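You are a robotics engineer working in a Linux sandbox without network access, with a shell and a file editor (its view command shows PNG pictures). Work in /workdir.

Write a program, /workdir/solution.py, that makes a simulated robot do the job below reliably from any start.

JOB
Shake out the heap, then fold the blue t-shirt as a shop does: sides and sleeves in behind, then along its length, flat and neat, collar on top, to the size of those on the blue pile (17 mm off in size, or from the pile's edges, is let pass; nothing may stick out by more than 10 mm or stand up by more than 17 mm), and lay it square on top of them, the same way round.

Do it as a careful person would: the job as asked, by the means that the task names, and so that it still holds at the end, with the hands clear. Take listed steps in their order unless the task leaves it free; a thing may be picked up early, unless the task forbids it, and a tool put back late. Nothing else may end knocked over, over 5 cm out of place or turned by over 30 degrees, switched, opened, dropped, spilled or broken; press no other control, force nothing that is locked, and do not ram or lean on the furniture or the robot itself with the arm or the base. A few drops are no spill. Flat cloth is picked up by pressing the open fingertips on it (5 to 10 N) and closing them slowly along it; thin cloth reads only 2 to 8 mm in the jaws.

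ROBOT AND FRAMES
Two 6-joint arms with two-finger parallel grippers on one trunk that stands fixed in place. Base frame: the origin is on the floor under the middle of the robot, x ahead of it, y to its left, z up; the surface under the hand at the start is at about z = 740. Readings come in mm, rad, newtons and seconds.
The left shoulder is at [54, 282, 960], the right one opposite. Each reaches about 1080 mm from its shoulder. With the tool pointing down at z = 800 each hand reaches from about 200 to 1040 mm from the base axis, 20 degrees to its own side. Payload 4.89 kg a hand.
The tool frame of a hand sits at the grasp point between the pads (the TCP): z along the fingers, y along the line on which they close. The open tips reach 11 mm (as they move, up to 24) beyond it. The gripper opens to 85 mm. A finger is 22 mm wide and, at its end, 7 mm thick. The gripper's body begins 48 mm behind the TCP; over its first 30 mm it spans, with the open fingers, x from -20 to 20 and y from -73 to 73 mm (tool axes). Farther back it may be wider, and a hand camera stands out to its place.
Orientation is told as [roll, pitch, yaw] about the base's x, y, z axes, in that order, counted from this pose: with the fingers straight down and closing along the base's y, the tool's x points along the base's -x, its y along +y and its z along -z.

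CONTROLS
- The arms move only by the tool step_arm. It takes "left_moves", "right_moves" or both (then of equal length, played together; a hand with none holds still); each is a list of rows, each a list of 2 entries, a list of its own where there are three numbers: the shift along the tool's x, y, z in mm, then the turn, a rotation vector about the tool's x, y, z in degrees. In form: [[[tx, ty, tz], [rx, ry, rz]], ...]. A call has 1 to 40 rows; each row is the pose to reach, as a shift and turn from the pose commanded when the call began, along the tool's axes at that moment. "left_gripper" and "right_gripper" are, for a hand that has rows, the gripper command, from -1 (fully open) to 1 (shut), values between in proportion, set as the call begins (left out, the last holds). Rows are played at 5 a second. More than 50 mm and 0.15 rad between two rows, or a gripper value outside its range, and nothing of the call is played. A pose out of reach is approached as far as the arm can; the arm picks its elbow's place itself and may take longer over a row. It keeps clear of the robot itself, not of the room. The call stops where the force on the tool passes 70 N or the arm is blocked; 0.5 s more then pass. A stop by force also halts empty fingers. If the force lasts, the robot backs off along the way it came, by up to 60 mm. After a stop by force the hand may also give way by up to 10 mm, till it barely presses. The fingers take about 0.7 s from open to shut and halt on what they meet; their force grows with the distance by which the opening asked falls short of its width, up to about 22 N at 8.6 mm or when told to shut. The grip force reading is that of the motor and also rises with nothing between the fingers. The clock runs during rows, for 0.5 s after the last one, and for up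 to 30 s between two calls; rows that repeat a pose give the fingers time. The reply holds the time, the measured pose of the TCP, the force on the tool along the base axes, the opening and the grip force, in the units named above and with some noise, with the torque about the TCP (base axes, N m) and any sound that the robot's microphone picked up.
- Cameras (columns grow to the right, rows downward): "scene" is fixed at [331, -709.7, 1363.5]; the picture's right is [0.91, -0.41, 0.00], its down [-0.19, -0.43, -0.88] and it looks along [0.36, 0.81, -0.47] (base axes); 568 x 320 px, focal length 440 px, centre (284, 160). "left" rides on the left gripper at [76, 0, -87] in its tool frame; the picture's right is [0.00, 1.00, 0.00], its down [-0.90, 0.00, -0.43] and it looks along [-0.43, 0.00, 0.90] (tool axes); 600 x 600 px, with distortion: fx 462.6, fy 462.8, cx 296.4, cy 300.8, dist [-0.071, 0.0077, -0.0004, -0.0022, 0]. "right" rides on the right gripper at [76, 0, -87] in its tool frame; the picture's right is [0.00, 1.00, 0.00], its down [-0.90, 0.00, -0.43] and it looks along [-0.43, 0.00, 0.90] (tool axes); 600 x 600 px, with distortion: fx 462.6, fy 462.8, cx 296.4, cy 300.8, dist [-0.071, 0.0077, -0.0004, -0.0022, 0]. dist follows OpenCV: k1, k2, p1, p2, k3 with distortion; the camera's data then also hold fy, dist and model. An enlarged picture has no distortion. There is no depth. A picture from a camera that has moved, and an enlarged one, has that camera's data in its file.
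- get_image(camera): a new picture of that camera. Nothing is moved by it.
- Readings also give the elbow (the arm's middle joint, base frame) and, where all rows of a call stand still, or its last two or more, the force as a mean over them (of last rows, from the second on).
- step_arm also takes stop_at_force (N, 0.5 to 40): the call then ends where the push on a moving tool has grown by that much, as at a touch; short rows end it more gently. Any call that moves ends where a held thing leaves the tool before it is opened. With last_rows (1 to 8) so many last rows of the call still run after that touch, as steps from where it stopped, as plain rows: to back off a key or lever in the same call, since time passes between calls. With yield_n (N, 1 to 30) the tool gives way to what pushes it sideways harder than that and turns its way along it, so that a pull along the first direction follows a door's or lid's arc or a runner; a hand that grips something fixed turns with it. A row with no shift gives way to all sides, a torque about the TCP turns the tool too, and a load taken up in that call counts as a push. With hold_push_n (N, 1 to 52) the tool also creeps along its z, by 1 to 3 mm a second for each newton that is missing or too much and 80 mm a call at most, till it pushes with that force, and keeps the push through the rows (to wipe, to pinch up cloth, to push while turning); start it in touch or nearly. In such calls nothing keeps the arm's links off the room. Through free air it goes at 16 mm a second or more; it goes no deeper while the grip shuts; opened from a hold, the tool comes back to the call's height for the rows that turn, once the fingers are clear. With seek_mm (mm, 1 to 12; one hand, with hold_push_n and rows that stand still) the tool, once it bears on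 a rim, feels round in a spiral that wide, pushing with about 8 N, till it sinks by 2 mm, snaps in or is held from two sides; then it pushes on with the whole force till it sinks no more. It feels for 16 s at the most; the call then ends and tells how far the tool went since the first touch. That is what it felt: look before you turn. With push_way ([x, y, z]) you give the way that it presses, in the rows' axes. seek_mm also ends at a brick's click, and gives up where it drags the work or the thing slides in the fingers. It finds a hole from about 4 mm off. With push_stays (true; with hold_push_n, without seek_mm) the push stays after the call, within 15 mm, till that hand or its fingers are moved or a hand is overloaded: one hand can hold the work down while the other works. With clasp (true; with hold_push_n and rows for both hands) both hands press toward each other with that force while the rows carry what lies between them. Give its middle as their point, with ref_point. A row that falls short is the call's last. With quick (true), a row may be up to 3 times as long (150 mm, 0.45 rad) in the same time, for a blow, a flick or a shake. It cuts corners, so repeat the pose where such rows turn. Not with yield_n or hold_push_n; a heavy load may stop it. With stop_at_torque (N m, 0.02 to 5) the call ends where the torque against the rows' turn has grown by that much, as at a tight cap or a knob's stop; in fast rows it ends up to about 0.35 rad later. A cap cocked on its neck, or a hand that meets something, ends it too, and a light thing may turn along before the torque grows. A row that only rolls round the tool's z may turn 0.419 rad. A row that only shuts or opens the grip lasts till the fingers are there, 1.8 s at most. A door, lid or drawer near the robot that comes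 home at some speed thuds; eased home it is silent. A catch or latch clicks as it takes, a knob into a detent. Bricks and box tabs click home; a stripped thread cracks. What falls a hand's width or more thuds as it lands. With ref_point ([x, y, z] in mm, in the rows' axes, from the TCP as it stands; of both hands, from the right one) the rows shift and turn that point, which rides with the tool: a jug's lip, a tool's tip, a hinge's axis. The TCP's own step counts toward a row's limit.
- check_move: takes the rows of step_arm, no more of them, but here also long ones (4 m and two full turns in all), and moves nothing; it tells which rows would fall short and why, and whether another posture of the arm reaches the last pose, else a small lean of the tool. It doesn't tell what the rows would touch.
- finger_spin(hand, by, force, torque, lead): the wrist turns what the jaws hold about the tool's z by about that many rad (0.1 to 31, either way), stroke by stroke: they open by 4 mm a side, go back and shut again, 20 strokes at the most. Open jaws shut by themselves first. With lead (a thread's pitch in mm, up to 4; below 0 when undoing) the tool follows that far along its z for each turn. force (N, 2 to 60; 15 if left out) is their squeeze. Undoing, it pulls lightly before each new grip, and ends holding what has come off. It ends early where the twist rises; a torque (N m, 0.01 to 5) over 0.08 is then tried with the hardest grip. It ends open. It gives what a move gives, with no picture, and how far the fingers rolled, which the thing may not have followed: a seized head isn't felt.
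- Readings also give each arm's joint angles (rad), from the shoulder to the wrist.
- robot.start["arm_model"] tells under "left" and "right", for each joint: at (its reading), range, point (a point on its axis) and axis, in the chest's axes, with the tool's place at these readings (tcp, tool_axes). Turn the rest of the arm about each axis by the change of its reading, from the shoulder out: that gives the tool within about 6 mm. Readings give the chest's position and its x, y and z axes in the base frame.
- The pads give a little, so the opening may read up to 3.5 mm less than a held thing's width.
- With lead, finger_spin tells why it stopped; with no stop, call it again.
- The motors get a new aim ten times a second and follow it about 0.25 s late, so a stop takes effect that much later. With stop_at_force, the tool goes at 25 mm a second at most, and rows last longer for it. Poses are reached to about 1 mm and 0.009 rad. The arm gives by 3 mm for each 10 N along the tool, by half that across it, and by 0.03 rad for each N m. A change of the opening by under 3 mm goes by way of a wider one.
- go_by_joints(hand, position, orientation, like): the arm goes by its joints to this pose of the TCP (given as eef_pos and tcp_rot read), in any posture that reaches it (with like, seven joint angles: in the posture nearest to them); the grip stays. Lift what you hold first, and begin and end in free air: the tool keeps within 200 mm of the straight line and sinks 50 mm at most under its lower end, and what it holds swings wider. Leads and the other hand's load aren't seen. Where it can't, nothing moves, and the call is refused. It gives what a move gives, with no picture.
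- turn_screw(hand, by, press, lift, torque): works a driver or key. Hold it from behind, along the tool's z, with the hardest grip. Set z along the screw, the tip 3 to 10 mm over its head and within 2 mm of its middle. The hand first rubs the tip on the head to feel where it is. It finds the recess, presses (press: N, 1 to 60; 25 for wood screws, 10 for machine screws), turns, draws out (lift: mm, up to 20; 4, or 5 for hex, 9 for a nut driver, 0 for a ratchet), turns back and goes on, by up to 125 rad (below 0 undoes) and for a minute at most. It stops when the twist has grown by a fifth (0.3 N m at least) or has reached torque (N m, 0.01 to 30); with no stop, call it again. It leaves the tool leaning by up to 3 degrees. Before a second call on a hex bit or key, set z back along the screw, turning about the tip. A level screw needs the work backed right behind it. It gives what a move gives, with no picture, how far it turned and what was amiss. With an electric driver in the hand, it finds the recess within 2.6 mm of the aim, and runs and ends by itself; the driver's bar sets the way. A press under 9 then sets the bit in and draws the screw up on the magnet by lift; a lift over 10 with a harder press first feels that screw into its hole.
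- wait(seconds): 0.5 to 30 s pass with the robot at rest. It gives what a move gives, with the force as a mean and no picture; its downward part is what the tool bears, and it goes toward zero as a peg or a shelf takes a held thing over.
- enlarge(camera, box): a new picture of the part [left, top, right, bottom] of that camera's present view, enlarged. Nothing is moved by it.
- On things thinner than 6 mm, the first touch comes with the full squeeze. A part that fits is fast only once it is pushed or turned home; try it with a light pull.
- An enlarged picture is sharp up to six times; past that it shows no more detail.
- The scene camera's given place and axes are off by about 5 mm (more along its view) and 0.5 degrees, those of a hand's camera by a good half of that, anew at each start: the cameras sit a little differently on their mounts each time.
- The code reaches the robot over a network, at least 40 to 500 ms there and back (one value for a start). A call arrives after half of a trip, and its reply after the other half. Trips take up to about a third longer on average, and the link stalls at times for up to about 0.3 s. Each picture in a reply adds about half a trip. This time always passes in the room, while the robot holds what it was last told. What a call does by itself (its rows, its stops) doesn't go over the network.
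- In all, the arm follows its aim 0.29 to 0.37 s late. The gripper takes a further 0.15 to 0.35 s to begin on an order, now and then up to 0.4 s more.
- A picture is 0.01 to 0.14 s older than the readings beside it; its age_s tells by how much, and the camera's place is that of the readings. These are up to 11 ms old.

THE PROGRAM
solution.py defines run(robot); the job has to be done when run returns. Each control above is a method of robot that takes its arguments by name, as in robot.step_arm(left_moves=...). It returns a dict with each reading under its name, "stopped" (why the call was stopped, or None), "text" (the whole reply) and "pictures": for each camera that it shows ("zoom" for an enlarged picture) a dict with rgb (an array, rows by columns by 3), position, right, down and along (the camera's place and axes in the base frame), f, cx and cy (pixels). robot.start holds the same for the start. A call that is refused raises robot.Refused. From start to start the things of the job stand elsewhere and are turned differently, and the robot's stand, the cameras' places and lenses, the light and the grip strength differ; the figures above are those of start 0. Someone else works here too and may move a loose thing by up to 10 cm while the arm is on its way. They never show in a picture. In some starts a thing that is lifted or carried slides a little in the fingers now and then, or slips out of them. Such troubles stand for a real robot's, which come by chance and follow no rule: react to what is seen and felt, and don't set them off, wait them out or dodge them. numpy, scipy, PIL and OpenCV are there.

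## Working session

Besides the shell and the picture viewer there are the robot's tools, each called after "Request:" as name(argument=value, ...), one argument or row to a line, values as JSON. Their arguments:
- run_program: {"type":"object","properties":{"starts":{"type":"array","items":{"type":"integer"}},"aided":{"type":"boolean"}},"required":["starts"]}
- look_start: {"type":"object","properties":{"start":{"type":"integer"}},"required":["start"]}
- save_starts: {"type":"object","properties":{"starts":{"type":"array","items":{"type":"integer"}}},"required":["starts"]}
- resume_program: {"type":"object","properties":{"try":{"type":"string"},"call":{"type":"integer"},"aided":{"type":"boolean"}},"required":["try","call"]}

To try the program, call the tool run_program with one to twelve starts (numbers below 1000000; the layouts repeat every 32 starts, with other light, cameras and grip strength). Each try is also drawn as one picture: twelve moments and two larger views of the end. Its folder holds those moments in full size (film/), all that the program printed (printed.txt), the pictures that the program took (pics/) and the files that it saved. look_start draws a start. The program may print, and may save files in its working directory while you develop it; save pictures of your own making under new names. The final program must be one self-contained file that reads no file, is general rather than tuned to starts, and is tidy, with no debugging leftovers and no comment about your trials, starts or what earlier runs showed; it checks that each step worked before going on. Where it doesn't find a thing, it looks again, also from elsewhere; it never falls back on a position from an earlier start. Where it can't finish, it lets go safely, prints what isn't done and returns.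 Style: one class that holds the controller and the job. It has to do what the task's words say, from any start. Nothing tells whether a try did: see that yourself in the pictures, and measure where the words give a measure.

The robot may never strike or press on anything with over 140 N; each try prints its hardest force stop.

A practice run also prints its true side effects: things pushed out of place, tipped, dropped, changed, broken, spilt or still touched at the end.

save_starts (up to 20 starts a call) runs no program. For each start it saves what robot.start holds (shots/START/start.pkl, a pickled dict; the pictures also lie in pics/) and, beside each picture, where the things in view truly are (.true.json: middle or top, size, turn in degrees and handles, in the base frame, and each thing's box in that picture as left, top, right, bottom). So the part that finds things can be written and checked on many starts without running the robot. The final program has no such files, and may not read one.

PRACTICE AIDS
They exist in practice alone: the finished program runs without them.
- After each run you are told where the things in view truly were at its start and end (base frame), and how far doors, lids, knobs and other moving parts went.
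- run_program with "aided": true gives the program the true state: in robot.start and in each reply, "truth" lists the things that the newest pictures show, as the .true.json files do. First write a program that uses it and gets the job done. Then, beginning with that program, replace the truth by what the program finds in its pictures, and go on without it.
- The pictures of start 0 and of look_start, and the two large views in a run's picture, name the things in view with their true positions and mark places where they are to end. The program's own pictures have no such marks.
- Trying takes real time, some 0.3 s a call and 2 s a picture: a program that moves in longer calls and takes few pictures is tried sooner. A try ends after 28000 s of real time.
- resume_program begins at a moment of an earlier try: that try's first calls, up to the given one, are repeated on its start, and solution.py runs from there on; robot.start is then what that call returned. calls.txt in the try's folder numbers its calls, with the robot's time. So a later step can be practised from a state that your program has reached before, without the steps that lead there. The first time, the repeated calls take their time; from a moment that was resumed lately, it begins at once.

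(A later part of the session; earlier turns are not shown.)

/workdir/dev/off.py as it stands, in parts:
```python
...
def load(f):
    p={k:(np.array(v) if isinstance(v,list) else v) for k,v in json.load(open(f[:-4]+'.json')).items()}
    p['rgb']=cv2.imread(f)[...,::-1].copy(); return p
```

```bash
cd /workdir; sed -n 480,880p dev/main.py
```

```text
        sides = np.vstack([dotted(BODY[1:]), dotted(BODY[1:]) * (1, -1)])
        hem, yoke = dotted([(0, -150), (0, 150)]), dotted(mirrored(YOKE))
        corners = cv2.approxPolyDP(np.float32(outline), 9, True)[:, 0].astype(float)
        flats, hems = [(0, None)], [(0, None)]
        for skip in (1, 2, 3):
            for a, b in zip(corners, np.roll(corners, -skip, 0)):
                if not 150 < np.linalg.norm(b - a) < 350:
                    continue
                axis = normal(unit(b - a))
                axis *= np.sign(axis @ (outline.mean(0) - a))
                cut = to_table((a, axis), dotted([(60, -400), (60, 400)], 2))
                cut = cut[sample(inside, cut)]
                if len(cut) < 130:
                    continue
                frame, gaps = self.settle(tree, (cut.mean(0) - 60 * axis, axis), hem_end)
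                hems.append(((gaps < 9).mean(), frame))
                frame, gaps = self.settle(tree, frame, np.vstack([sides, hem, yoke]))
                flats.append((min((gaps[:len(sides)] < 10).mean(), (gaps[-len(yoke):] < 14).mean() + 0.15,
                                  (gaps[len(sides):-len(yoke)] < 35).mean()), frame))
        flat, hem = max(flats, key=lambda f: f[0]), max(hems, key=lambda f: f[0])
        self.note("fit", flat[0], hem[0])  #DBG
        return ("flat", flat[1]) if flat[0] > 0.75 else ("hem", hem[1]) if hem[0] > 0.78 else (None, None)

    @staticmethod
    def edge(outline, frame, v, upper, band=8):
        """How far along the frame the outline begins (or, if upper, ends) on the line at v."""
        u, side = to_frame(frame, outline).T
        u = u[np.abs(side - v) < band]
        if not len(u):
            return np.nan
        return np.median(u[u > u.max() - band * 2]) if upper else np.median(u[u < u.min() + band * 2])

    def flaws(self, outline, frame):
        """How far the shorter sleeve stands out, and by how much the hem, the sides or the neck are out of line."""
        u, v = to_frame(frame, outline).T
        sleeves = [np.max(side * v[(u > 255) & (u < 345)], initial=0) for side in (1, -1)]
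        hem = [self.edge(outline, frame, line, False) for line in range(-145, 146, 29)]
        sides = np.abs(v[(u > 20) & (u < 215)]) - HALF_BODY
        self.note("sleeves", *sleeves, "hem", np.round(hem), "sides", sides.min(), sides.max(), "neck", u.max())  #DBG
        return min(sleeves), max(np.nan_to_num(np.abs(hem), nan=99).max(), np.abs(sides).max(), LENGTH - u.max())

    @staticmethod
    def tips(outline):
        """Corners that stick out: (place to pinch, way into the cloth, sharpness)."""
        inside = np.argwhere(region(outline)[::2, ::2]) * 2 + MAP_ORIGIN
        points = outline[::3]
        near = cKDTree(inside).query_ball_point(points, 32)
        sharp = 0.5 - np.array([len(n) for n in near]) * 4 / (np.pi * 32 ** 2)
        found = []
        for i in np.argsort(-sharp):
            if sharp[i] > 0.08 and all(np.linalg.norm(points[i] - tip[0]) > 45 for tip in found):
                inward = unit(inside[near[i]].mean(0) - points[i])
                found.append((points[i] + 14 * inward, inward, sharp[i]))
        return found

    # ---------------------------------------------------------------- handling cloth

    def still_there(self, hand, view):
        """Whether what lies under the hovering hand is as it was in that top view."""
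        now = self.top_view(self.picture(hand), 4, fingers_open=False)
        near = region(self.aim[hand][:2] + [50 * heading(a) for a in np.arange(0, 6.2, 0.4)])
        changed = self.is_blue(view) & self.is_wood(now)
        self.note("changed", hand, changed[near].mean(), (self.is_blue(now) & self.is_wood(view))[near].mean())  #DBG
        return changed[near].mean() < 0.25 and (self.is_blue(now) & self.is_wood(view))[near].mean() < 0.4

    def pinch(self, targets, view, opening=36.0):
        """Presses the open fingertips on the cloth and shuts them; lets go again unless every hand holds."""
        hands = list(targets)
        above = {h: shifted(targets[h], height=130) if h in targets else self.parked(h) for h in HANDS}
        if not self.move([above], grip=opening, rest=1) or not all(self.still_there(h, view) for h in hands):
            return False
        if self.move([{h: shifted(q, height=z) for h, q in targets.items()} for z in (52, 4)], step=[46, 12]):
            for _ in range(4):
                self.stay(hands, 2, hold_push_n=6)
                if all(self.state[h + "_ft_force"][2] > 2.5 for h in hands):
                    break
            self.stay(hands, 1, grip=0, hold_push_n=6)
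            self.log("pinched")  #DBG
            for _ in range(2):
                weak = [h for h in self.holding(hands) if self.state[h + "_finger_force"] < 12]
                if weak:
                    self.stay(weak, 1, grip=max(self.state[h + "_grip_width"] for h in weak) + 3.5, hold_push_n=6)
                    self.stay(weak, 1, grip=0, hold_push_n=6)
                    self.log("pinched anew")  #DBG
            if len(self.holding(hands)) == len(hands):
                return True
        self.release(hands, opening)
        return False

    def release(self, hands, opening=36.0):
        self.stay(hands, 1, grip=opening)
        self.move([self.offset(hands, height=30), self.offset(hands, height=100)], step=[20, 46])

    def carry(self, stages, **options):
        """A move with cloth in the jaws; False if it was cut short or the cloth was lost."""
        return self.move(stages, grip=0, **options) and len(self.holding(stages[0])) == len(stages[0])

    def shake(self, hands):
        low, high = self.offset(hands, height=-45), self.offset(hands, height=20)
        rows = {h: [high[h], low[h], high[h], low[h], self.aim[h], self.aim[h]] for h in hands}
        return self.play(rows, 0, quick=True) and len(self.holding(hands)) == len(hands)

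    def abreast(self, middle, way, half, height, lean=0.0):
        """Both hands side by side across that way, the jaws closing along it."""
        across = normal(way) * np.sign(way[0])
        poses = {}
        for hand in HANDS:
            xy, yaw = middle + SIDE[hand] * half * across, bearing(across) - np.pi / 2
            yaw = min((yaw + turn for turn in (-np.pi / 2, np.pi / 2)),
                      key=lambda a: abs(a - self.aim[hand][3]) + 10 * (abs(a - self.azimuth(hand, xy)) > 2.9))
            poses[hand] = pose(xy, height, yaw, -SIDE[hand] * lean * across)
        return self.eased(poses)

    def span(self):
        return float(np.linalg.norm(self.aim["left"][:2] - self.aim["right"][:2]))

    def hoist(self, hands, middle, height):
        """Lifts the cloth off the table, moving in over its middle so that it is not dragged."""
        inward = middle - np.mean([self.aim[h][:2] for h in hands], 0)
        return [self.eased(self.offset(hands, inward * share, height * rise)) for share, rise in ((0.35, 0.35), (0.9, 0.85))]

    def tauten(self, most, slack):
        """Draws the hands apart till the cloth between them pulls, and gives a little back."""
        across = unit(self.aim["left"][:2] - self.aim["right"][:2])
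        self.carry([{h: shifted(self.aim[h], SIDE[h] * across * max(1, most - self.span()) / 2) for h in HANDS}], stop_at_force=2.5)
        self.log(f"taut {self.span():.0f}")  #DBG
        return self.carry([{h: shifted(self.aim[h], -SIDE[h] * across * slack / 2) for h in HANDS}])

    def drape(self, end, way, hang):
        """Lays the cloth that hangs from both hands flat behind them, the hands ending at end."""
        half = self.span() / 2
        stages = [self.abreast(end - way * (hang + 35), way, half, hang + 8)]
        for share, slack in ((0.05, 22), (0.3, 28), (0.6, 26), (0.88, 14)):
            stages.append(self.abreast(end - way * (hang * (1 - share) - slack + 10), way, half, hang * (1 - share) + slack - 15))
        if not self.carry(stages + [self.abreast(end, way, half, 10)], step=[46, 30, 40, 46, 46, 25]):
            return False
        self.log("laid")  #DBG
        self.release(HANDS)
        self.seen_at = end - way * hang / 2
        return True

    def put_down(self):
        """Lays whatever the hands still hold in a line over the free table, and opens them."""
        frame = self.open_spot()
        held = self.holding()
        self.log("put down")  #DBG
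        self.seen_at = to_table(frame, (190, 0))
        if len(held) == 2:
            half = self.span() / 2
            self.move([self.abreast(to_table(frame, (u, 0)), frame[1], half, z) for u, z in ((100, 300), (330, 15))], grip=0)
        elif held:
            hand, other = held[0], OTHER[held[0]]
            start, end = to_table(frame, [(200, -SIDE[hand] * 150), (200, SIDE[hand] * 215)])
            if self.stretch(hand, self.reachable(hand, pose(start, 540))) > 790:
                start = to_table(frame, (200, 0))
            yaw = self.aim[hand][3]
            top = self.reachable(hand, shifted(self.aim[hand], height=TABLE + 540 - self.aim[hand][2]))
            self.move([{other: shifted(self.aim[other], height=60)}], grip=50)
            aside = shifted(self.parked(other), (0, 200 * SIDE[other]))
            self.move([{hand: top, other: aside}])
            self.carry([{hand: self.reachable(hand, pose(start, 540, yaw))}])
            self.shake([hand])
            self.carry([{hand: self.reachable(hand, q)} for q in (pose(start, 490, yaw), pose(end, 25, yaw))])
        self.release(held or HANDS, 50)

    # ---------------------------------------------------------------- shaking out

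    def open_by_tips(self, view, outline, vary):
        """Takes two far corners, draws the cloth taut between them, shakes it and lays it down."""
        tips, pairs = self.tips(outline), []
        for a in tips:
            for b in tips:
                gap = a[0] - b[0]
                if np.linalg.norm(gap) > 160 and gap[1] > 0.45 * np.linalg.norm(gap):
                    pairs.append((min(gap[1], 300) + 500 * (a[2] + b[2]) + vary * self.random.uniform(0, 150), a, b))
        for _, a, b in sorted(pairs, key=lambda pair: -pair[0]):
            targets = self.grasp_poses([a[0], b[0]], [normal(a[1]), normal(b[1])], 0.3)
            if targets:
                break
        else:
            return self.open_by_one_tip(view, outline)
        frame = self.open_spot()
        if not self.pinch(targets, view, 40):
            return
        top = self.abreast(to_table(frame, (100, 0)), frame[1], max(80.0, self.span() / 2 - 20), 520)
        done = self.carry(self.hoist(HANDS, outline.mean(0), 520) + [top])
        for _ in range(2):
            done = done and self.tauten(500, 20) and self.shake(HANDS)
        if not (done and self.drape(to_table(frame, (355, 0)), frame[1], 325)):
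            self.put_down()

    def open_by_one_tip(self, view, outline):
        """Takes one corner, shakes the cloth out from it and lays it in a line."""
        middle = to_table(self.open_spot(), (200, 0))
        for place, inward, _ in sorted(self.tips(outline), key=lambda tip: -tip[2] - self.random.uniform(0, 0.15)):
            hand = self.nearest_hand(place, middle)
            target = self.grasp_pose(hand, place, normal(inward), 0.0, slack=0.6)
            if target is not None:
                if self.pinch({hand: target}, view, 40):
                    self.carry(self.hoist([hand], outline.mean(0), 540))
                    self.put_down()
                return
        raise RuntimeError("the shirt lies out of reach")

    def open_by_edge(self, view, outline, frame, places, spot, end, hang):
        """Takes two places of one edge of the shirt, shakes it and lays it anew in the spot."""
        points = sorted(to_table(frame, places), key=lambda p: -p[1])
        across = unit(points[0] - points[1])
        targets = self.grasp_poses(points, [normal(across)] * 2, 0.5) if across[1] > 0.35 else None
        if not targets:
            return False
        if self.pinch(targets, view):
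            way, span = spot[1] * np.sign(end - LENGTH / 2), self.span()
            end = to_table(spot, (end, 0))
            top = self.abreast(end - way * (hang - 50), way, span / 2 - 2, hang + 75)
            if not (self.carry(self.hoist(HANDS, outline.mean(0), hang + 75) + [top]) and self.tauten(span + 30, 6)
                    and self.shake(HANDS) and self.drape(end, way, hang)):
                self.put_down()
        return True

    def shoulder(self, outline, frame, side):
        """Where to pinch the shoulder: as far out as its seam lies open."""
        for v in range(self.shoulder_v, 100, -10):
            u = self.edge(outline, frame, side * v, True)
            if u > np.interp(v, (56, 130, 161, 180, 238), (425, 394, 381, 368, 310)) - 22:
                return u - 6, side * v
        return 385, side * 110

    def shake_out(self):
        """Spreads the shirt face down with its sleeves open; gives its view, outline and frame."""
        steps = []
        for _ in range(24):
            view, outline = self.find_shirt(650 if steps else 450)
            state, frame = self.recognise(outline)
            step = None
            if state == "flat":
                face_up = self.is_print(view, region(outline)).sum() > 800
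                sleeve, body = self.flaws(outline, frame)
                patience = max(0, len(steps) - 3)
                clear = sample(self.room, to_table(frame, mirrored(BODY))).min() > -12
                if not face_up and clear and sleeve > 178 and body < 11 + patience and abs(frame[1][0]) > 0.85:
                    return view, outline, frame
                collar_far = (frame[1][0] > 0) != face_up
                if sleeve <= 178 or face_up:
                    places = [self.shoulder(outline, frame, side) for side in (1, -1)]
                    level = np.mean([u for u, _ in places])
                    if self.open_by_edge(view, outline, frame, places, self.spot(collar_far), level, level - 6):
                        step = "shoulders"
            if state and not step and steps[-3:] != ["hem"] * 3:
                places = [(self.edge(outline, frame, v, False) + 6, v) for v in (145, -145)]
                spot = self.spot(state == "flat" and collar_far)
                if np.isfinite(places).all() and self.open_by_edge(view, outline, frame, places, spot, 6, LENGTH - 12):
                    step = "hem"
            if not step:
                step = "one tip" if steps[-3:] == ["tips"] * 3 else "tips"
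                if step == "tips":
                    self.open_by_tips(view, outline, vary=bool(steps))
                else:
                    self.open_by_one_tip(view, outline)
            steps.append(step)
            self.log("step " + step)  #DBG
        raise RuntimeError("the shirt would not lie flat")

    # ---------------------------------------------------------------- folding

    @staticmethod
    def side_line(outline, frame, side, last=340):
        """v of that side's edge at the hem and at the shoulder."""
        u, v = to_frame(frame, outline).T
        keep = (u > 25) & (u < last) & (side * v > 40)
        return np.polyval(np.polyfit(u[keep], v[keep], 1), (0, 380))

    def fold_side(self, view, outline, frame, side, line):
        """Carries that sleeve's cuff over the fold line at v = line."""
        local = to_frame(frame, outline) * (1, side)
        local = local[(local[:, 0] > 255) & (local[:, 0] < 345)]
        u, v = local[local[:, 1].argmax()] + (-6, -16)
        start, end = to_table(frame, [(u, side * v), (u, 2 * line + side * (14 - v))])
        hand = self.nearest_hand(start, end)
        target = self.grasp_pose(hand, start, end - start, 0.0, slack=1.5)
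        if target is None or not self.pinch({hand: target}, view):
            return False
        rise = 0.35 * np.linalg.norm(end - start)
        arc = [{hand: self.reachable(hand, pose(start + (end - start) * share, rise * up + low, target[3]))}
               for share, up, low in ((0.12, 0.5, 2), (0.4, 1, 4), (0.6, 1, 6), (0.88, 0.45, 14), (1, 0, 14))]
        done = self.carry(arc, step=30, rest=1)
        self.release([hand], 30)
        return done

    def fold_sides(self, view, outline, frame):
        """Folds both sides and sleeves in; gives the strip's view, outline and frame."""
        if not self.fold_side(view, outline, frame, 1, PACKET_WIDTH / 2):
            return None
        view, outline = self.find_shirt(600, 6)
        first = self.side_line(outline, frame, 1)
        self.note("first side", first)  #DBG
        if not self.fold_side(view, outline, frame, -1, first.mean() - PACKET_WIDTH):
            return None
        view, outline = self.find_shirt(600, 6)
        first, second = (self.side_line(outline, frame, side) for side in (1, -1))
        self.note("sides", first, second, "widths", first - second)  #DBG
        hem, shoulder = to_table(frame, np.stack([(0, 380), (first + second) / 2], 1))
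        return view, outline, (hem, unit(shoulder - hem))

    def fold_length(self, view, outline, frame):
        """Carries the hem over to the shoulders with both hands."""
        half = PACKET_WIDTH / 2 - 22
        neck = to_frame(frame, outline)[:, 0].max()
        hems = [self.edge(outline, frame, v, False) for v in (half, -half)]
        points = sorted(to_table(frame, [(u + 6, v) for u, v in zip(hems, (half, -half))]), key=lambda p: -p[1])
        way = frame[1]
        targets = self.grasp_poses(points, [way] * 2, 0.3, 0.15, 2)
        if not targets or not self.pinch(targets, view, 32):
            return False
        start = np.mean(hems) + 6
        end = 2 * (neck - PACKET_LENGTH) - np.mean(hems) - 21
        self.note("hem fold", hems, neck, end)  #DBG
        arc = [self.eased({h: shifted(q, way * (end - start) * share, z - 2) for h, q in targets.items()})
               for share, z in ((0.06, 55), (0.3, 145), (0.55, 160), (0.8, 105), (0.96, 45), (1, 24))]
        done = self.carry(arc, step=30, rest=1)
        self.release(HANDS, 24)
        self.seen_at = to_table(frame, (neck - PACKET_LENGTH / 2, 0))
        return done

    def measure_packet(self, outline, frame):
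        """Frame from the middle of the fold, with the packet's length and width."""
        local = to_frame(frame, outline)
        fold = np.median([self.edge(outline, frame, v, False) for v in range(-60, 61, 15)])
        frame = (to_table(frame, (fold, 0)), frame[1])
        first, second = (self.side_line(outline, frame, side, 170) for side in (1, -1))
        near, far = to_table(frame, np.stack([(0, 380), (first + second) / 2], 1))
        frame = (near, unit(far - near))
        local = to_frame(frame, outline)
        return frame, local[:, 0].max(), np.ptp(local[:, 1])

    # ---------------------------------------------------------------- stacking

    def measure_pile(self, hand):
        for _ in range(2):
            piles = self.pile_in(self.top_view(self.look(self.pile[0], 420, hand), PILE_HEIGHT - 3))
            piles = [pile for pile in piles if np.linalg.norm(pile[0] - self.pile[0]) < 40]
            if piles:
                self.pile = piles[0]
                self.note("pile", self.pile[0], np.degrees(bearing(self.pile[1])))  #DBG
                return
            self.find_pile()
        raise RuntimeError("the blue pile is not to be seen")

    def stack(self, frame):
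        """Lifts the packet by its fold and draws it over the pile, so that it turns face up."""
        hand = self.nearest_hand(frame[0], to_table(self.pile, (150, 0)))
        self.measure_pile(hand)
        pic = self.look(to_table(frame, (PACKET_LENGTH / 2, 0)), 420, hand)
        view = self.top_view(pic, 12)
        outline = self.on_table(self.chart(pic, view, 12))
        self.show_view(view, outline)  #DBG
        frame, length, width = self.measure_packet(outline, frame)
        self.note("packet", length, width)  #DBG
        way = -self.pile[1]
        turn = wrap(bearing(way) - bearing(frame[1]))
        choices = []
        for prefer in (-1.6, 1.6):
            q = self.grasp_pose(hand, to_table(frame, (14, 0)), frame[1], prefer + self.azimuth(hand, frame[0]), height=10)
            for whole in (-2 * np.pi, 0, 2 * np.pi):
                if q is not None:
                    twist = abs(q[3] + turn + whole - self.azimuth(hand, self.pile[0]))
                    choices.append((max(twist, abs(q[3] - self.azimuth(hand, frame[0]))), q, q[3] + turn + whole))
        _, target, yaw = min(choices, key=lambda choice: choice[0])
        if not self.pinch({hand: target}, view, 50):
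            return False

        def over(u, height, tilt=0.0):
            return {hand: self.reachable(hand, pose(to_table(self.pile, (u, 0)), height, yaw, tilt * way))}

        rise = [{hand: self.reachable(hand, pose(to_table(frame, (u, 0)), z, target[3]))} for u, z in ((40, 80), (125, 185), (180, 290))]
        if not self.carry(rise + [over(160, 290), over(150, 225)], step=35, rest=2):
            return False
        end = 16 - length / 2
        if not self.carry([over(50, 208), over(-15, 165), over(end + 28, 112), over(end, 62)], step=22, rest=1):
            return False
        self.log("on pile")  #DBG
        self.release([hand], 40)
        pic = self.look(self.pile[0], 420, hand)
        self.show_view(self.top_view(pic, PILE_HEIGHT + 14), to_table(self.pile, dotted(mirrored([(-114, 0), (-114, 94), (114, 94), (114, 0)]))))  #DBG
        return True

    # ---------------------------------------------------------------- the job

    def run(self):
        self.find_pile()
        strip = self.fold_sides(*self.shake_out())
        if strip and self.fold_length(*strip):
            self.stack((to_table(strip[2], (LENGTH - PACKET_LENGTH, 0)), strip[2][1]))
        self.move([{h: self.parked(h) for h in HANDS}], grip=85)


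def run(robot):
    ShirtFolder(robot).run()
```

```bash
cd /workdir; cat dev/debug.py; cat dev/strip.py dev/mont.py dev/off.py; ls runs/016_start0; ls runs/016_start0/* | head -80
```

```text
import sys, time, traceback
sys.stdout = open("log.txt", "w", buffering=1)


class Tap:
    """Passes calls on and keeps the newest truth."""
    def __init__(self, robot):
        self._r = robot; self.start = robot.start; self.Refused = robot.Refused; self.truth = {}; self.calls = 0
        self.keep(robot.start)
    def keep(self, reply):
        for t in reply.get("truth", []) or []:
            self.truth[t["name"] + (str(round(t["centre"][2] / 21)) if t["name"].startswith("folded") else "")] = t
        return reply
    def __getattr__(self, name):
        def call(**k):
            self.calls += 1
            return self.keep(getattr(self._r, name)(**k))
        return call


class Debug(ShirtFolder):
    shoulder_v = 160
    def __init__(self, robot):
        self.t0 = time.time(); self.shots = 0
        super().__init__(Tap(robot))
    def note(self, *a):
        print("   ", *[np.round(x, 2) if isinstance(x, (float, np.floating, np.ndarray, list)) else x for x in a])
    def log(self, tag):
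        s = self.state
        print(f"[{s['time_s']:.0f}s r{time.time() - self.t0:.0f} c{self.robot.calls}] {tag}",
              *[f"{h[0]}:{np.round(self.measured(h)[:3] - [0, 0, TABLE]).astype(int).tolist()} L{np.linalg.norm(self.aim[h][4:]):.2f} F{s[h + '_ft_force']} w{s[h + '_grip_width']} g{s[h + '_finger_force']}" for h in HANDS])
    def heard(self, short):
        if short:
            extra = [l for l in self.state["text"].split("\n") if not l.startswith(("left_", "right_", "chest", "time", "left j", "right j", "stops so"))]
            print("    SHORT c", self.robot.calls, self.state["stopped"], str(extra)[:300] if not self.state["stopped"] else "")
    def shirt(self):
        t = self.robot.truth.get("blue t-shirt")
        if t:
            print("    truth top", t["top_z"] - TABLE, "open", t["lies_open"], "c", t["centre"], "own", np.array(t["own_corners"]).astype(int).tolist(), "neck", t["neck"])
    def show_view(self, view, outline):
        self.shots += 1
        c = cells((outline.min(0) + outline.max(0)) / 2)
        im = cv2.copyMakeBorder(view[..., ::-1], 300, 300, 300, 300, 0)[c[0]:c[0] + 600, c[1]:c[1] + 600].copy()
        if len(outline) < 200:
            for p in cells(outline) - c + 300: im[p[0], p[1]] = (0, 255, 255)
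        cv2.imwrite(f"top{self.shots:02d}.png", im)
        print("    view", self.shots, "c", self.robot.calls, "origin", (c - 300 + MAP_ORIGIN).tolist())
        self.shirt()
    def show_survey(self, views, free):
        im = np.where(views[1] > 0, views[1], views[0])[..., ::-1].copy()
        im[free == 0] //= 2
        shirt = mirrored(BODY + SLEEVE + YOKE)
        self.spots = {"collar near": self.spot(False), "collar far": self.spot(True), "open": self.open_spot()}
        for k, col in (("collar near", (0, 255, 255)), ("collar far", (0, 255, 0))):
            cv2.polylines(im, [cells(to_table(self.spots[k], shirt))[:, ::-1].copy()], 1, col, 2)
        cv2.polylines(im, [cells(to_table(self.spots["open"], mirrored([(0, 190), (260, 245), (385, 245)])))[:, ::-1].copy()], 1, (255, 0, 255), 2)
        cv2.polylines(im, [cells(to_table(self.pile, mirrored([(-114, 94), (114, 94), (130, 0)])))[:, ::-1].copy()], 1, (0, 0, 255), 2)
        cv2.imwrite(f"survey{self.shots:02d}.png", im[50:850:2, 200:1800:2])
        self.note("survey pile", self.pile[0], np.degrees(bearing(self.pile[1])), "shirt", self.seen_at, {k: (v[0].tolist(), round(np.degrees(bearing(v[1])))) for k, v in self.spots.items()})
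        for k, t in self.robot.truth.items():
            if k.startswith("folded"): self.note("   true", t["centre"], t["yaw"] + 90)
    def finale(self):
        hand = self.nearest_hand(self.pile[0])
        print("    finale from c", self.robot.calls)
        for dy in (-45, 45):
            q = self.view_pose(hand, self.pile[0], 400)
            self.move([{hand: shifted(q, (0, dy))}], grip=85, rest=2); self.picture(hand)
        q = self.view_pose(hand, self.pile[0], 400)
        self.move([{hand: pose(to_table(self.pile, (250, 0)), 140, 0, (-0.55, 0))}], grip=85, rest=2); self.picture(hand)
        self.move([{h: self.parked(h) for h in HANDS}], grip=85)
        self.robot.get_image(camera="scene")
        self.shirt()
        for k, t in self.robot.truth.items():
            if "blue" in k: print("   ", k, t["centre"], t.get("size"), t.get("yaw"))


def run(robot):
    job = Debug(robot)
    try:
        main(job)
    except Exception:
        traceback.print_exc(file=sys.stdout)
    job.log("end")
import sys,cv2,glob,numpy as np
# strip.py out size first last run starts...   (rows of top views, cropped; negative = from the end)
out,size,a,b,run=sys.argv[1],int(sys.argv[2]),int(sys.argv[3]),int(sys.argv[4]),sys.argv[5]
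rows=[]
for s in sys.argv[6:]:
    fs=sorted(glob.glob(f'runs/{run}_start{s}/top*.png'))[a:b or None]; row=[]
    for f in fs:
        im=cv2.imread(f); g=im.astype(int); m=np.uint8((g[...,0]>1.15*g[...,2]+3))
        n,l,st,_=cv2.connectedComponentsWithStats(m); k=1+st[1:,4].argmax()
        h=int(min(300,max(150,max(st[k,2:4])/2+22)))
        im=cv2.resize(im[300-h:300+h,300-h:300+h],(size,size),interpolation=cv2.INTER_AREA if 2*h>size else cv2.INTER_CUBIC)
        im=np.uint8(np.clip(im*(150/max(60,np.median(g[...,0][l==k]))),0,255))
        cv2.putText(im,f'{s}:{f[-6:-4]}',(3,14),0,0.5,(0,255,255),1); row.append(im)
    rows.append(row)
if max(map(len,rows))==1: rows=[[r[0] for r in rows[i:i+4]] for i in range(0,len(rows),4)]
n=max(map(len,rows))
cv2.imwrite(out,np.vstack([np.hstack(r+[np.zeros((size,size,3),'u1')]*(n-len(r))) for r in rows]))
import sys,cv2,numpy as np,glob,os
# mont.py out cols size files...
out,cols,size=sys.argv[1],int(sys.argv[2]),int(sys.argv[3])
ims=[]
for f in sys.argv[4:]:
    im=cv2.imread(f); s=size/max(im.shape[:2]); im=cv2.resize(im,None,fx=s,fy=s,interpolation=cv2.INTER_AREA)
    cv2.putText(im,os.path.basename(f)[:-4],(4,16),0,0.55,(0,255,255),1); ims.append(im)
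rows=[]
for i in range(0,len(ims),cols):
    r=ims[i:i+cols]; h=max(x.shape[0] for x in r); row=np.zeros((h,size*cols,3),np.uint8)
    for j,x in enumerate(r): row[:x.shape[0],j*size:j*size+x.shape[1]]=x[:,:size]
    rows.append(row)
cv2.imwrite(out,np.vstack(rows))
import json,cv2,numpy as np,glob,sys,os
def load(f):
    p={k:(np.array(v) if isinstance(v,list) else v) for k,v in json.load(open(f[:-4]+'.json')).items()}
    p['rgb']=cv2.imread(f)[...,::-1].copy(); return p
calls.txt
film
film.png
log.txt
pics
printed.txt
solution.py
survey00.png
top01.png
top02.png
top03.png
top04.png
top05.png
top06.png
top07.png
top08.png
top09.png
runs/016_start0/calls.txt
runs/016_start0/film.png
runs/016_start0/log.txt
runs/016_start0/printed.txt
runs/016_start0/solution.py
runs/016_start0/survey00.png
runs/016_start0/top01.png
runs/016_start0/top02.png
runs/016_start0/top03.png
runs/016_start0/top04.png
runs/016_start0/top05.png
runs/016_start0/top06.png
runs/016_start0/top07.png
runs/016_start0/top08.png
runs/016_start0/top09.png

runs/016_start0/film:
00_0s.png
01_20s.png
02_43s.png
03_65s.png
04_82s.png
05_109s.png
06_123s.png
07_148s.png
08_178s.png
09_210s.png
10_256s.png
11_281s.png

runs/016_start0/pics:
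000_left.json
000_left.png
000_right.json
000_right.png
000_scene.json
000_scene.png
002_left.json
002_left.png
003_right.json
003_right.png
006_right.json
006_right.png
009_left.json
009_left.png
010_right.json
010_right.png
035_right.json
035_right.png
038_left.json
038_left.png
039_right.json
039_right.png
058_right.json
058_right.png
061_left.json
061_left.png
062_right.json
062_right.png
080_right.json
080_right.png
083_right.json
083_right.png
092_right.json
092_right.png
094_right.json
094_right.png
097_right.json
097_right.png
106_right.json
106_right.png
109_left.json
109_left.png
110_right.json
110_right.png
119_right.json
119_right.png
122_right.json
122_right.png
124_right.json
```

View /workdir/start0/pics/000_scene.png

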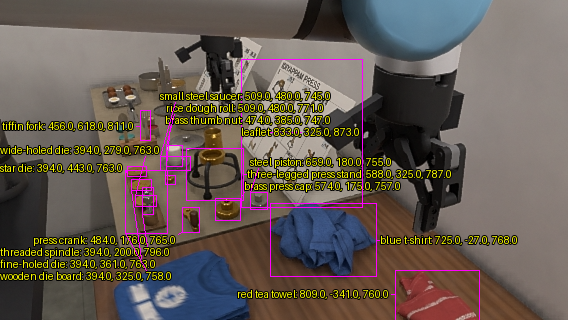

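```bash
cd /workdir; python3 dev/strip.py view/m.png 200 -8 0 016 0 2 35 14 15 10; cat runs/016_start0/log.txt | cut -c1-260
```

```text
    survey pile [408.56 -87.71] 8.06 shirt [716.21 -18.41] {'collar near': ([708.0, -388.0], -164), 'collar far': ([316.0, -388.0], 0), 'open': ([292.0, -420.0], 0)}
    view 1 c 5 origin [437.0, -328.0]
    truth top 73.0 open 0.2 c [725.0, -27.0, 768.0] own [[663, -6, 742], [687, -94, 742], [716, -123, 741], [686, 58, 741]] neck [824.0, -53.0, 742.0]
    fit 0 0
    changed left 0.02 0.0
    changed right 0.07 0.0
[26s r190 c12] pinched l:[656, 53, 4] L0.00 F[1.8, 1.2, 6.4] w3.9 g7.8 r:[718, -127, 2] L0.01 F[0.9, -1.3, 5.7] w3.4 g22.4
[29s r237 c14] pinched anew l:[656, 53, 4] L0.00 F[-0.4, 0.7, 6.4] w3.9 g16.5 r:[718, -127, 2] L0.01 F[0.6, -2.2, 6.1] w3.4 g21.3
    SHORT c 16 stopped in row 4 (left hand): the force on the tool changed by as much as was asked; the commanded pose now lies on the row's line, as far along as the tool got 
[43s r430 c16] taut 467 l:[417, -186, 519] L0.48 F[-0.9, -2.1, -0.7] w3.9 g16.9 r:[389, -653, 518] L0.01 F[-0.4, 2.8, -0.4] w3.4 g21.6
    SHORT c 19 stopped in row 1 (left hand): the force on the tool changed by as much as was asked; the commanded pose now lies on the row's line, as far along as the tool got 
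[49s r489 c19] taut 473 l:[417, -184, 519] L0.48 F[-0.7, -3.3, -0.3] w3.9 g16.1 r:[388, -656, 517] L0.01 F[0.6, 3.6, -1.1] w3.4 g21.7
[57s r568 c22] laid l:[670, -209, 10] L0.00 F[-0.1, -1.4, 0.0] w3.9 g16.0 r:[638, -664, 10] L0.00 F[0.4, 1.8, -0.4] w3.4 g21.2
[60s r597 c24] step tips l:[670, -210, 109] L0.00 F[0.9, -0.1, -0.7] w36.4 g0.1 r:[637, -663, 112] L0.00 F[0.5, 0.1, -0.7] w36.4 g0.1
    view 2 c 26 origin [249.0, -722.0]
    truth top 30.0 open 0.64 c [587.0, -401.0, 748.0] own [[420, -231, 742], [400, -544, 744], [662, -638, 757], [637, -191, 742]] neck [561.0, -426.0, 742.0]
    fit 0.42 1.0
    changed left 0.0 0.0
    changed right 0.01 0.0
[78s r679 c33] pinched l:[427, -240, 2] L0.00 F[1.6, 0.3, 6.2] w2.3 g21.8 r:[408, -532, 2] L0.00 F[1.3, -0.6, 5.8] w3.0 g21.9
    SHORT c 35 stopped in row 1 (left hand): the force on the tool changed by as much as was asked; the commanded pose now lies on the row's line, as far along as the tool got 
[84s r752 c35] taut 316 l:[311, -337, 484] L0.43 F[0.2, -2.6, -0.7] w2.3 g21.8 r:[400, -640, 486] L0.01 F[-1.6, 2.7, -0.6] w3.0 g22.1
[101s r902 c39] laid l:[660, -239, 12] L0.00 F[0.7, -0.4, -0.7] w2.3 g21.6 r:[744, -538, 10] L0.00 F[-0.4, 1.5, -0.2] w3.0 g21.4
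[104s r928 c41] step hem l:[660, -238, 112] L0.00 F[0.0, -0.7, 0.0] w36.5 g0.1 r:[745, -538, 110] L0.00 F[0.4, 0.5, -0.4] w36.3 g0.1
    view 3 c 43 origin [242.0, -748.0]
    truth top 38.0 open 0.91 c [514.0, -447.0, 745.0] own [[682, -236, 751], [761, -528, 758], [452, -613, 771], [356, -273, 741]] neck [324.0, -516.0, 742.0]
    fit 0.9 0.99
    sleeves 193.4 217.4 hem [-0. -2. -2. -1. -1. -1. -0. -0.  0.  1.  1.] sides -12.61 0.97 neck 436.36
    changed left 0.0 0.0
    changed right 0.04 0.0
[123s r1005 c50] pinched l:[692, -246, 2] L0.08 F[-0.6, -1.0, 6.9] w2.4 g21.9 r:[767, -527, 2] L0.01 F[-0.1, -1.3, 6.7] w2.4 g21.5
[128s r1054 c52] taut 320 l:[308, -338, 485] L0.43 F[1.0, -2.1, -0.1] w2.4 g22.0 r:[396, -646, 484] L0.00 F[-0.4, 1.9, 0.2] w2.4 g22.2
[145s r1178 c56] laid l:[659, -238, 5] L0.00 F[-0.2, -1.5, 1.3] w2.1 g22.1 r:[745, -539, 7] L0.00 F[0.2, 1.6, 0.6] w2.4 g21.9
[148s r1194 c58] step hem l:[659, -239, 105] L0.00 F[-0.6, 0.5, -0.7] w36.0 g0.1 r:[745, -541, 107] L0.00 F[-0.3, -0.2, 0.0] w36.4 g0.0
    view 4 c 60 origin [226.0, -748.0]
    truth top 30.0 open 0.94 c [495.0, -446.0, 744.0] own [[659, -219, 749], [759, -527, 748], [432, -613, 755], [311, -270, 743]] neck [308.0, -518.0, 742.0]
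    fit 1.0 1.0
    sleeves 192.88 233.71 hem [-3. -1. -2. -1. -0. -0. -0. -0.  0.  1.  1.] sides -4.48 1.26 neck 435.51
    changed right 0.02 0.0
[163s r1242 c65] pinched l:[431, 499, 399] L0.00 F[0.3, 0.4, -0.3] w36.2 g0.1 r:[454, -649, 4] L0.01 F[-0.6, 0.4, 6.9] w4.3 g21.8
    view 5 c 70 origin [218.0, -716.0]
    truth top 39.0 open 0.78 c [485.0, -435.0, 746.0] own [[656, -227, 750], [733, -479, 746], [378, -495, 748], [312, -270, 743]] neck [307.0, -523.0, 742.0]
    view 6 c 72 origin [216.0, -717.0]
    truth top 39.0 open 0.78 c [485.0, -435.0, 746.0] own [[656, -227, 750], [733, -479, 746], [378, -495, 748], [312, -270, 743]] neck [307.0, -523.0, 742.0]
    first side [123.83 100.78]
    changed right 0.0 0.01
[184s r1346 c77] pinched l:[431, 500, 399] L0.00 F[0.5, -0.9, 0.2] w37.0 g0.0 r:[333, -275, 2] L0.00 F[0.7, -0.9, 9.8] w3.3 g21.9
    view 7 c 82 origin [216.0, -750.0]
    truth top 47.0 open 0.51 c [498.0, -467.0, 749.0] own [[691, -323, 748], [732, -479, 746], [380, -489, 750], [421, -547, 755]] neck [306.0, -517.0, 742.0]
    sides [125.87  97.41] [-82.83 -59.21] widths [208.7  156.62]
    changed left 0.03 0.01
    changed right 0.05 0.0
[206s r1474 c88] pinched l:[697, -333, 9] L0.37 F[-1.6, -1.4, 7.0] w2.3 g21.4 r:[722, -469, 5] L0.15 F[0.1, -0.4, 5.4] w2.8 g21.9
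    hem fold [13.51 -4.65] 438.13 406.84
    pile [406.22 -83.56] 8.01
    view 8 c 95 origin [112.0, -802.0]
    truth top 59.0 open 0.27 c [422.0, -497.0, 756.0] own [[334, -476, 759], [340, -603, 754], [386, -490, 749], [423, -553, 751]] neck [307.0, -515.0, 742.0]
    packet 218.44 201.81
    changed right 0.01 0.0
[238s r1654 c102] pinched l:[431, 497, 404] L0.00 F[0.5, -0.5, 0.9] w50.2 g0.0 r:[502, -473, 6] L0.01 F[-0.7, -1.3, 6.2] w7.4 g6.5
[246s r1708 c104] pinched anew l:[431, 497, 404] L0.00 F[-0.7, -0.1, -0.1] w50.2 g0.0 r:[502, -473, 6] L0.01 F[-1.3, -0.1, 6.3] w6.4 g11.1
[249s r1730 c106] pinched anew l:[431, 497, 404] L0.00 F[-0.5, -1.0, 0.5] w50.2 g0.0 r:[502, -473, 6] L0.00 F[-0.3, -1.2, 5.7] w6.0 g16.1
[260s r1813 c108] on pile l:[432, 497, 404] L0.00 F[-0.7, 0.4, -0.3] w50.2 g0.0 r:[314, -96, 61] L0.00 F[0.9, 0.4, 0.3] w5.4 g13.8
    view 9 c 112 origin [106.0, -384.0]
    truth top 98.0 open 0.28 c [381.0, -75.0, 795.0] own [[422, 43, 759], [522, -133, 793], [412, -43, 804], [410, -120, 794]] neck [486.0, -21.0, 785.0]
    finale from c 113
    truth top 98.0 open 0.28 c [381.0, -75.0, 795.0] own [[422, 43, 759], [522, -133, 793], [412, -43, 804], [410, -120, 794]] neck [486.0, -21.0, 785.0]
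    blue t-shirt [381.0, -75.0, 795.0] None None
    folded blue t-shirt37 [406.0, -86.0, 771.0] [189.0, 229.0, 21.0] -83.0
    folded blue t-shirt36 [418.0, -76.0, 750.0] [189.0, 229.0, 21.0] -85.0
[281s r1854 c121] end l:[432, 497, 404] L0.00 F[-0.7, 0.3, -0.9] w84.6 g0.1 r:[430, -500, 397] L0.00 F[0.9, -0.2, 0.3] w85.1 g0.0
```

View /workdir/view/m.png

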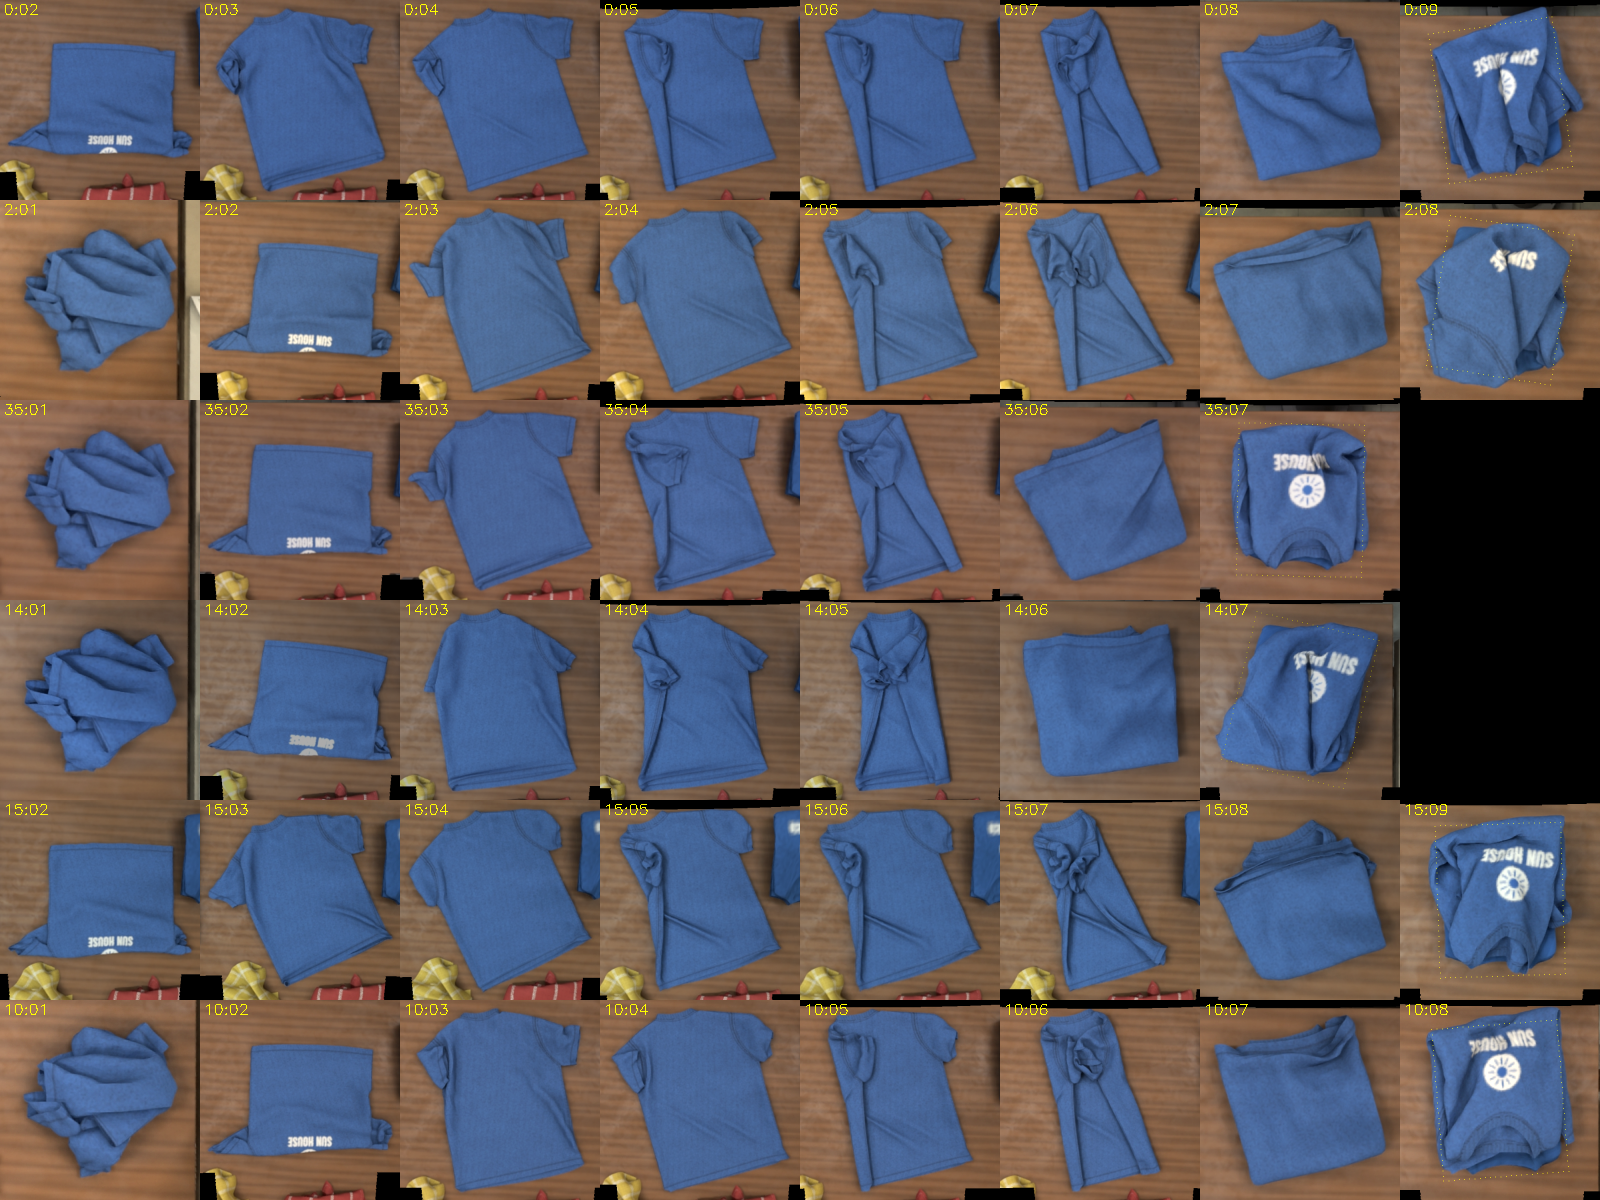

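```bash
cd /workdir; for r in 007_start9 008_start9 009_start9 010_start9 011_start9 012_start9 014_start0 015_start0 015_start32; do echo $r; ls runs/$r | tr '\n' ' '; echo; done; cat dev/e9.py; cat dev/e8.py | head -80
```

```text
007_start9
calls.txt film film.png log.txt pics printed.txt solution.py top01_flat.png 
008_start9
calls.txt film film.png log.txt pics printed.txt solution.py top01_sleeve.png top02_hem.png top03_two.png 
009_start9
calls.txt film film.png log.txt pics printed.txt solution.py top01_flat.png top02_near.png 
010_start9
calls.txt film film.png log.txt pics printed.txt solution.py top01_half.png top02_pile.png 
011_start9
calls.txt film film.png log.txt pics printed.txt solution.py top01_pile.png 
012_start9
calls.txt film film.png log.txt pics printed.txt solution.py top01_half.png top02_pile.png 
014_start0
calls.txt film film.png log.txt out.pkl pics printed.txt solution.py 
015_start0
calls.txt film film.png log.txt out.pkl pics printed.txt solution.py 
015_start32
calls.txt film film.png log.txt out.pkl pics printed.txt solution.py 
class Exp(Ex):
    def run(self):
        self.move({'right':[pose((600,-250),300)]})
        half=58
        def both(c,ang,z,tilt=0):
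            n=normal(heading(ang))
            return {h:pose(c+n*SIDE[h]*half,z,ang-SIDE[h]*np.pi/2,-n*SIDE[h]*0.2+heading(ang)*tilt) for h in HANDS}
        def go(W,**k): self.move({h:[w[h] for w in W] for h in HANDS},grip={h:0 for h in HANDS},**k)
        A=0.03
        self.pinch(both(vec(712,-55),A,3),opening=34)
        go([both(vec(690,-56),A,60),both(vec(600,-59),A,150,-0.15),both(vec(500,-62),A,165,-0.3),both(vec(400,-65),A,110,-0.5),both(vec(330,-67),A,30,-0.6)],step=30,rest=1); self.log('over')
        self.picture('left')
        self.hold(HANDS,1,grip=24)
        self.move({h:[both(vec(295,-67),A,34,-0.6)[h],both(vec(290,-67),A,120,-0.3)[h]] for h in HANDS},step=[15,40])
        rgb,_=self.look('right',(420,-60),430,tag='half',other=pose((430,400),400))
        self.picture('scene')
        o=min(self.blobs(self.blue(rgb)),key=lambda c:np.linalg.norm(c.mean(0)-[420,-60]))
        far=o[:,0].max(); mid=o[o[:,0]>far-40]; y=(mid[:,1].min()+mid[:,1].max())/2
        print('fold',far,y,o.min(0),o.max(0))
        self.move({'right':[pose((430,-450),350)]})
        yaw=-np.pi/2+A
        F=vec(far-16,y)
        self.pinch({'left':pose(F,10,yaw)},opening=50)
        self.move({'left':[pose(F-[25,0],80,yaw),pose(F-[110,0],185,yaw),pose(F-[170,0],260,yaw)]},step=35,grip={'left':0},rest=1); self.log('up'); self.picture('scene'); self.picture('left'); self.shirt()
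        P=vec(404,347); B=np.radians(13); way=heading(B)
        def at(s,z,t=0): return pose(P+way*s,z,B-np.pi/2,-way*t)
        self.move({'left':[pose((520,100),270,B-np.pi/2),at(150,260),at(140,215)]},step=35,rest=2); self.log('beyond'); self.picture('scene'); self.picture('left'); self.shirt()
        self.move({'left':[at(50,200,0.15),at(-10,160,0.3)]},step=25,rest=1); self.picture('scene'); self.picture('left'); self.shirt()
        self.move({'left':[at(-55,110,0.5),at(-88,58,0.6)]},step=20,rest=1); self.log('down'); self.picture('scene'); self.shirt()
        self.hold(['left'],1,grip=36)
        self.move({'left':[at(-125,70,0.6),at(-130,150,0.3)]},step=[15,40])
        self.look('left',(410,347),400,tag='pile')
        self.picture('scene')
        self.side_pic('left',(404,347),50,heading(-1.4))
        self.shirt()
        self.log('end')
def run(robot):
    Exp(robot).run()
class Exp(Ex):
    def run(self):
        self.move({'right':[pose((400,-250),300)]})
        a,b=vec(322,-8),vec(314,-124)
        T={'left':pose(a,0,-np.pi/2,(0,-0.2)),'right':pose(b,0,np.pi/2,(0,0.2))}
        for h in T: T[h][2]+=2
        self.pinch(T,opening=40)
        P=vec(404,347); way=heading(np.radians(13))
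        half=57
        def both(c,ang,z,tilt=0):
            n=normal(heading(ang))
            return {h:pose(c+n*SIDE[h]*half,z,ang-SIDE[h]*np.pi/2,-n*SIDE[h]*0.2+heading(ang)*tilt) for h in HANDS}
        def go(W,**k): self.move({h:[w[h] for w in W] for h in HANDS},grip={h:0 for h in HANDS},**k)
        go([both(vec(370,-64),0,130),both(vec(500,-62),0,290),both(vec(620,-60),0,400),both(vec(620,-60),0,480)]); self.log('up')
        self.picture('scene'); self.shirt()
        A=np.radians(13)
        def at(s,z,t=0): return both(P+way*s,A,41+z,t)
        go([at(120,440)],rest=4); self.log('over'); self.picture('scene'); self.picture('left'); self.shirt()
        go([at(120,385),at(60,350),at(-20,285)],step=20,rest=2); self.log('landing'); self.picture('scene');self.picture('left'); self.shirt()
        go([at(-110,190)],step=25,rest=2); self.log('back'); self.picture('scene');self.picture('left'); self.picture('right'); self.shirt()
        go([at(-60,175,-0.2),at(10,130,-0.4),at(60,70,-0.6),at(82,22,-0.6)],step=25,rest=2); self.log('down'); self.picture('scene'); self.shirt()
        self.hold(HANDS,1,grip=24)
        self.move({h:[at(115,30,-0.6)[h],at(130,110,-0.6)[h]] for h in HANDS},step=[15,40])
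        self.look('left',(410,347),400,tag='pile',other=pose((430,-300),400))
        self.picture('scene')
        self.side_pic('left',(404,347),50,heading(-1.4))
        self.shirt()
        self.log('end')
def run(robot):
    Exp(robot).run()
```

```bash
cd /workdir; python3 dev/mont.py view/m.png 4 400 runs/007_start9/top01_flat.png runs/008_start9/top0*.png runs/009_start9/top0*.png runs/010_start9/top0*.png runs/011_start9/top0*.png runs/012_start9/top0*.png; tail -5 runs/010_start9/log.txt | cut -c1-300;  tail -5 runs/012_start9/log.txt | cut -c1-300; python3 - <<'E'
import json
d=json.load(open('/workdir/shots/0/pics/000_scene.true.json')) if __import__('os').path.exists('/workdir/shots/0/pics/000_scene.true.json') else None
for t in (d if isinstance(d,list) else d.get('things',d)):
    if 'blue' in str(t): print(t)
E
```

```text
   truth {'centre': [294.0, 257.0, 838.0], 'corners': [[216.0, 149.0, 723.0], [337.0, 95.0, 742.0], [312.0, 393.0, 952.0], [262.0, 366.0, 963.0]], 'top_z': 1053.0, 'own_corners': [[275.0, 320.0, 1040.0], [279.0, 305.0, 1039.0], [290.0, 215.0, 766.0], [350.0, 212.0, 762.0]], 'lies_open': 0.22, 'neck'
[228.6 s, real 216] down l:[488.0, 370.0, 59.0] F[-0.2, -0.3, 1.0] w3.2 g38.2 r:[430.0, -449.0, 345.0] F[0.7, 0.4, -0.7] w85.2 g0.0
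   truth {'centre': [335.0, 278.0, 778.0], 'corners': [[215.0, 174.0, 703.0], [310.0, 95.0, 742.0], [503.0, 385.0, 796.0], [397.0, 415.0, 790.0]], 'top_z': 841.0, 'own_corners': [[500.0, 383.0, 798.0], [494.0, 359.0, 800.0], [289.0, 224.0, 762.0], [344.0, 206.0, 762.0]], 'lies_open': 0.32, 'neck': [
   truth {'centre': [335.0, 278.0, 778.0], 'corners': [[215.0, 174.0, 703.0], [310.0, 95.0, 742.0], [503.0, 385.0, 796.0], [397.0, 415.0, 790.0]], 'top_z': 841.0, 'own_corners': [[500.0, 383.0, 798.0], [494.0, 359.0, 800.0], [289.0, 224.0, 762.0], [344.0, 206.0, 762.0]], 'lies_open': 0.32, 'neck': [
[241.7 s, real 247] end l:[379.0, 482.0, 112.0] F[0.1, 0.3, -0.5] w85.2 g0.0 r:[430.0, -450.0, 345.0] F[-1.2, -0.9, -0.2] w85.2 g0.2
[237.8 s, real 356] down l:[319.0, 327.0, 58.0] F[1.5, 0.4, 8.2] w6.9 g30.9 r:[432.0, -453.0, 348.0] F[-0.4, 0.5, 0.8] w85.1 g0.0
   truth {'centre': [385.0, 342.0, 796.0], 'corners': [[302.0, 394.0, 803.0], [326.0, 258.0, 807.0], [516.0, 290.0, 789.0], [457.0, 449.0, 786.0]], 'top_z': 833.0, 'own_corners': [[481.0, 405.0, 793.0], [495.0, 354.0, 789.0], [377.0, 339.0, 795.0], [403.0, 286.0, 809.0]], 'lies_open': 0.21, 'neck': 
   truth {'centre': [378.0, 341.0, 797.0], 'corners': [[270.0, 381.0, 800.0], [312.0, 254.0, 807.0], [509.0, 292.0, 792.0], [457.0, 449.0, 786.0]], 'top_z': 823.0, 'own_corners': [[481.0, 405.0, 793.0], [495.0, 354.0, 789.0], [378.0, 339.0, 795.0], [396.0, 285.0, 810.0]], 'lies_open': 0.23, 'neck': 
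   truth {'centre': [378.0, 341.0, 797.0], 'corners': [[270.0, 381.0, 800.0], [312.0, 254.0, 807.0], [509.0, 292.0, 792.0], [457.0, 449.0, 786.0]], 'top_z': 823.0, 'own_corners': [[481.0, 405.0, 793.0], [495.0, 354.0, 789.0], [378.0, 339.0, 795.0], [396.0, 285.0, 810.0]], 'lies_open': 0.23, 'neck': 
[251.2 s, real 435] end l:[377.0, 482.0, 113.0] F[-0.2, -1.1, -0.2] w85.1 g0.1 r:[432.0, -452.0, 348.0] F[0.0, -0.3, -1.1] w85.1 g0.1
{'name': 'blue t-shirt', 'centre': [725.0, -27.0, 768.0], 'corners': [[639.0, 56.0, 753.0], [704.0, -137.0, 751.0], [839.0, -82.0, 747.0], [735.0, 72.0, 778.0]], 'top_z': 813.0, 'own_corners': [[663.0, -6.0, 742.0], [687.0, -94.0, 742.0], [716.0, -123.0, 741.0], [686.0, 58.0, 741.0]], 'lies_open': 0.2, 'neck': [824.0, -53.0, 742.0], 'box': [270, 203, 376, 276]}
```

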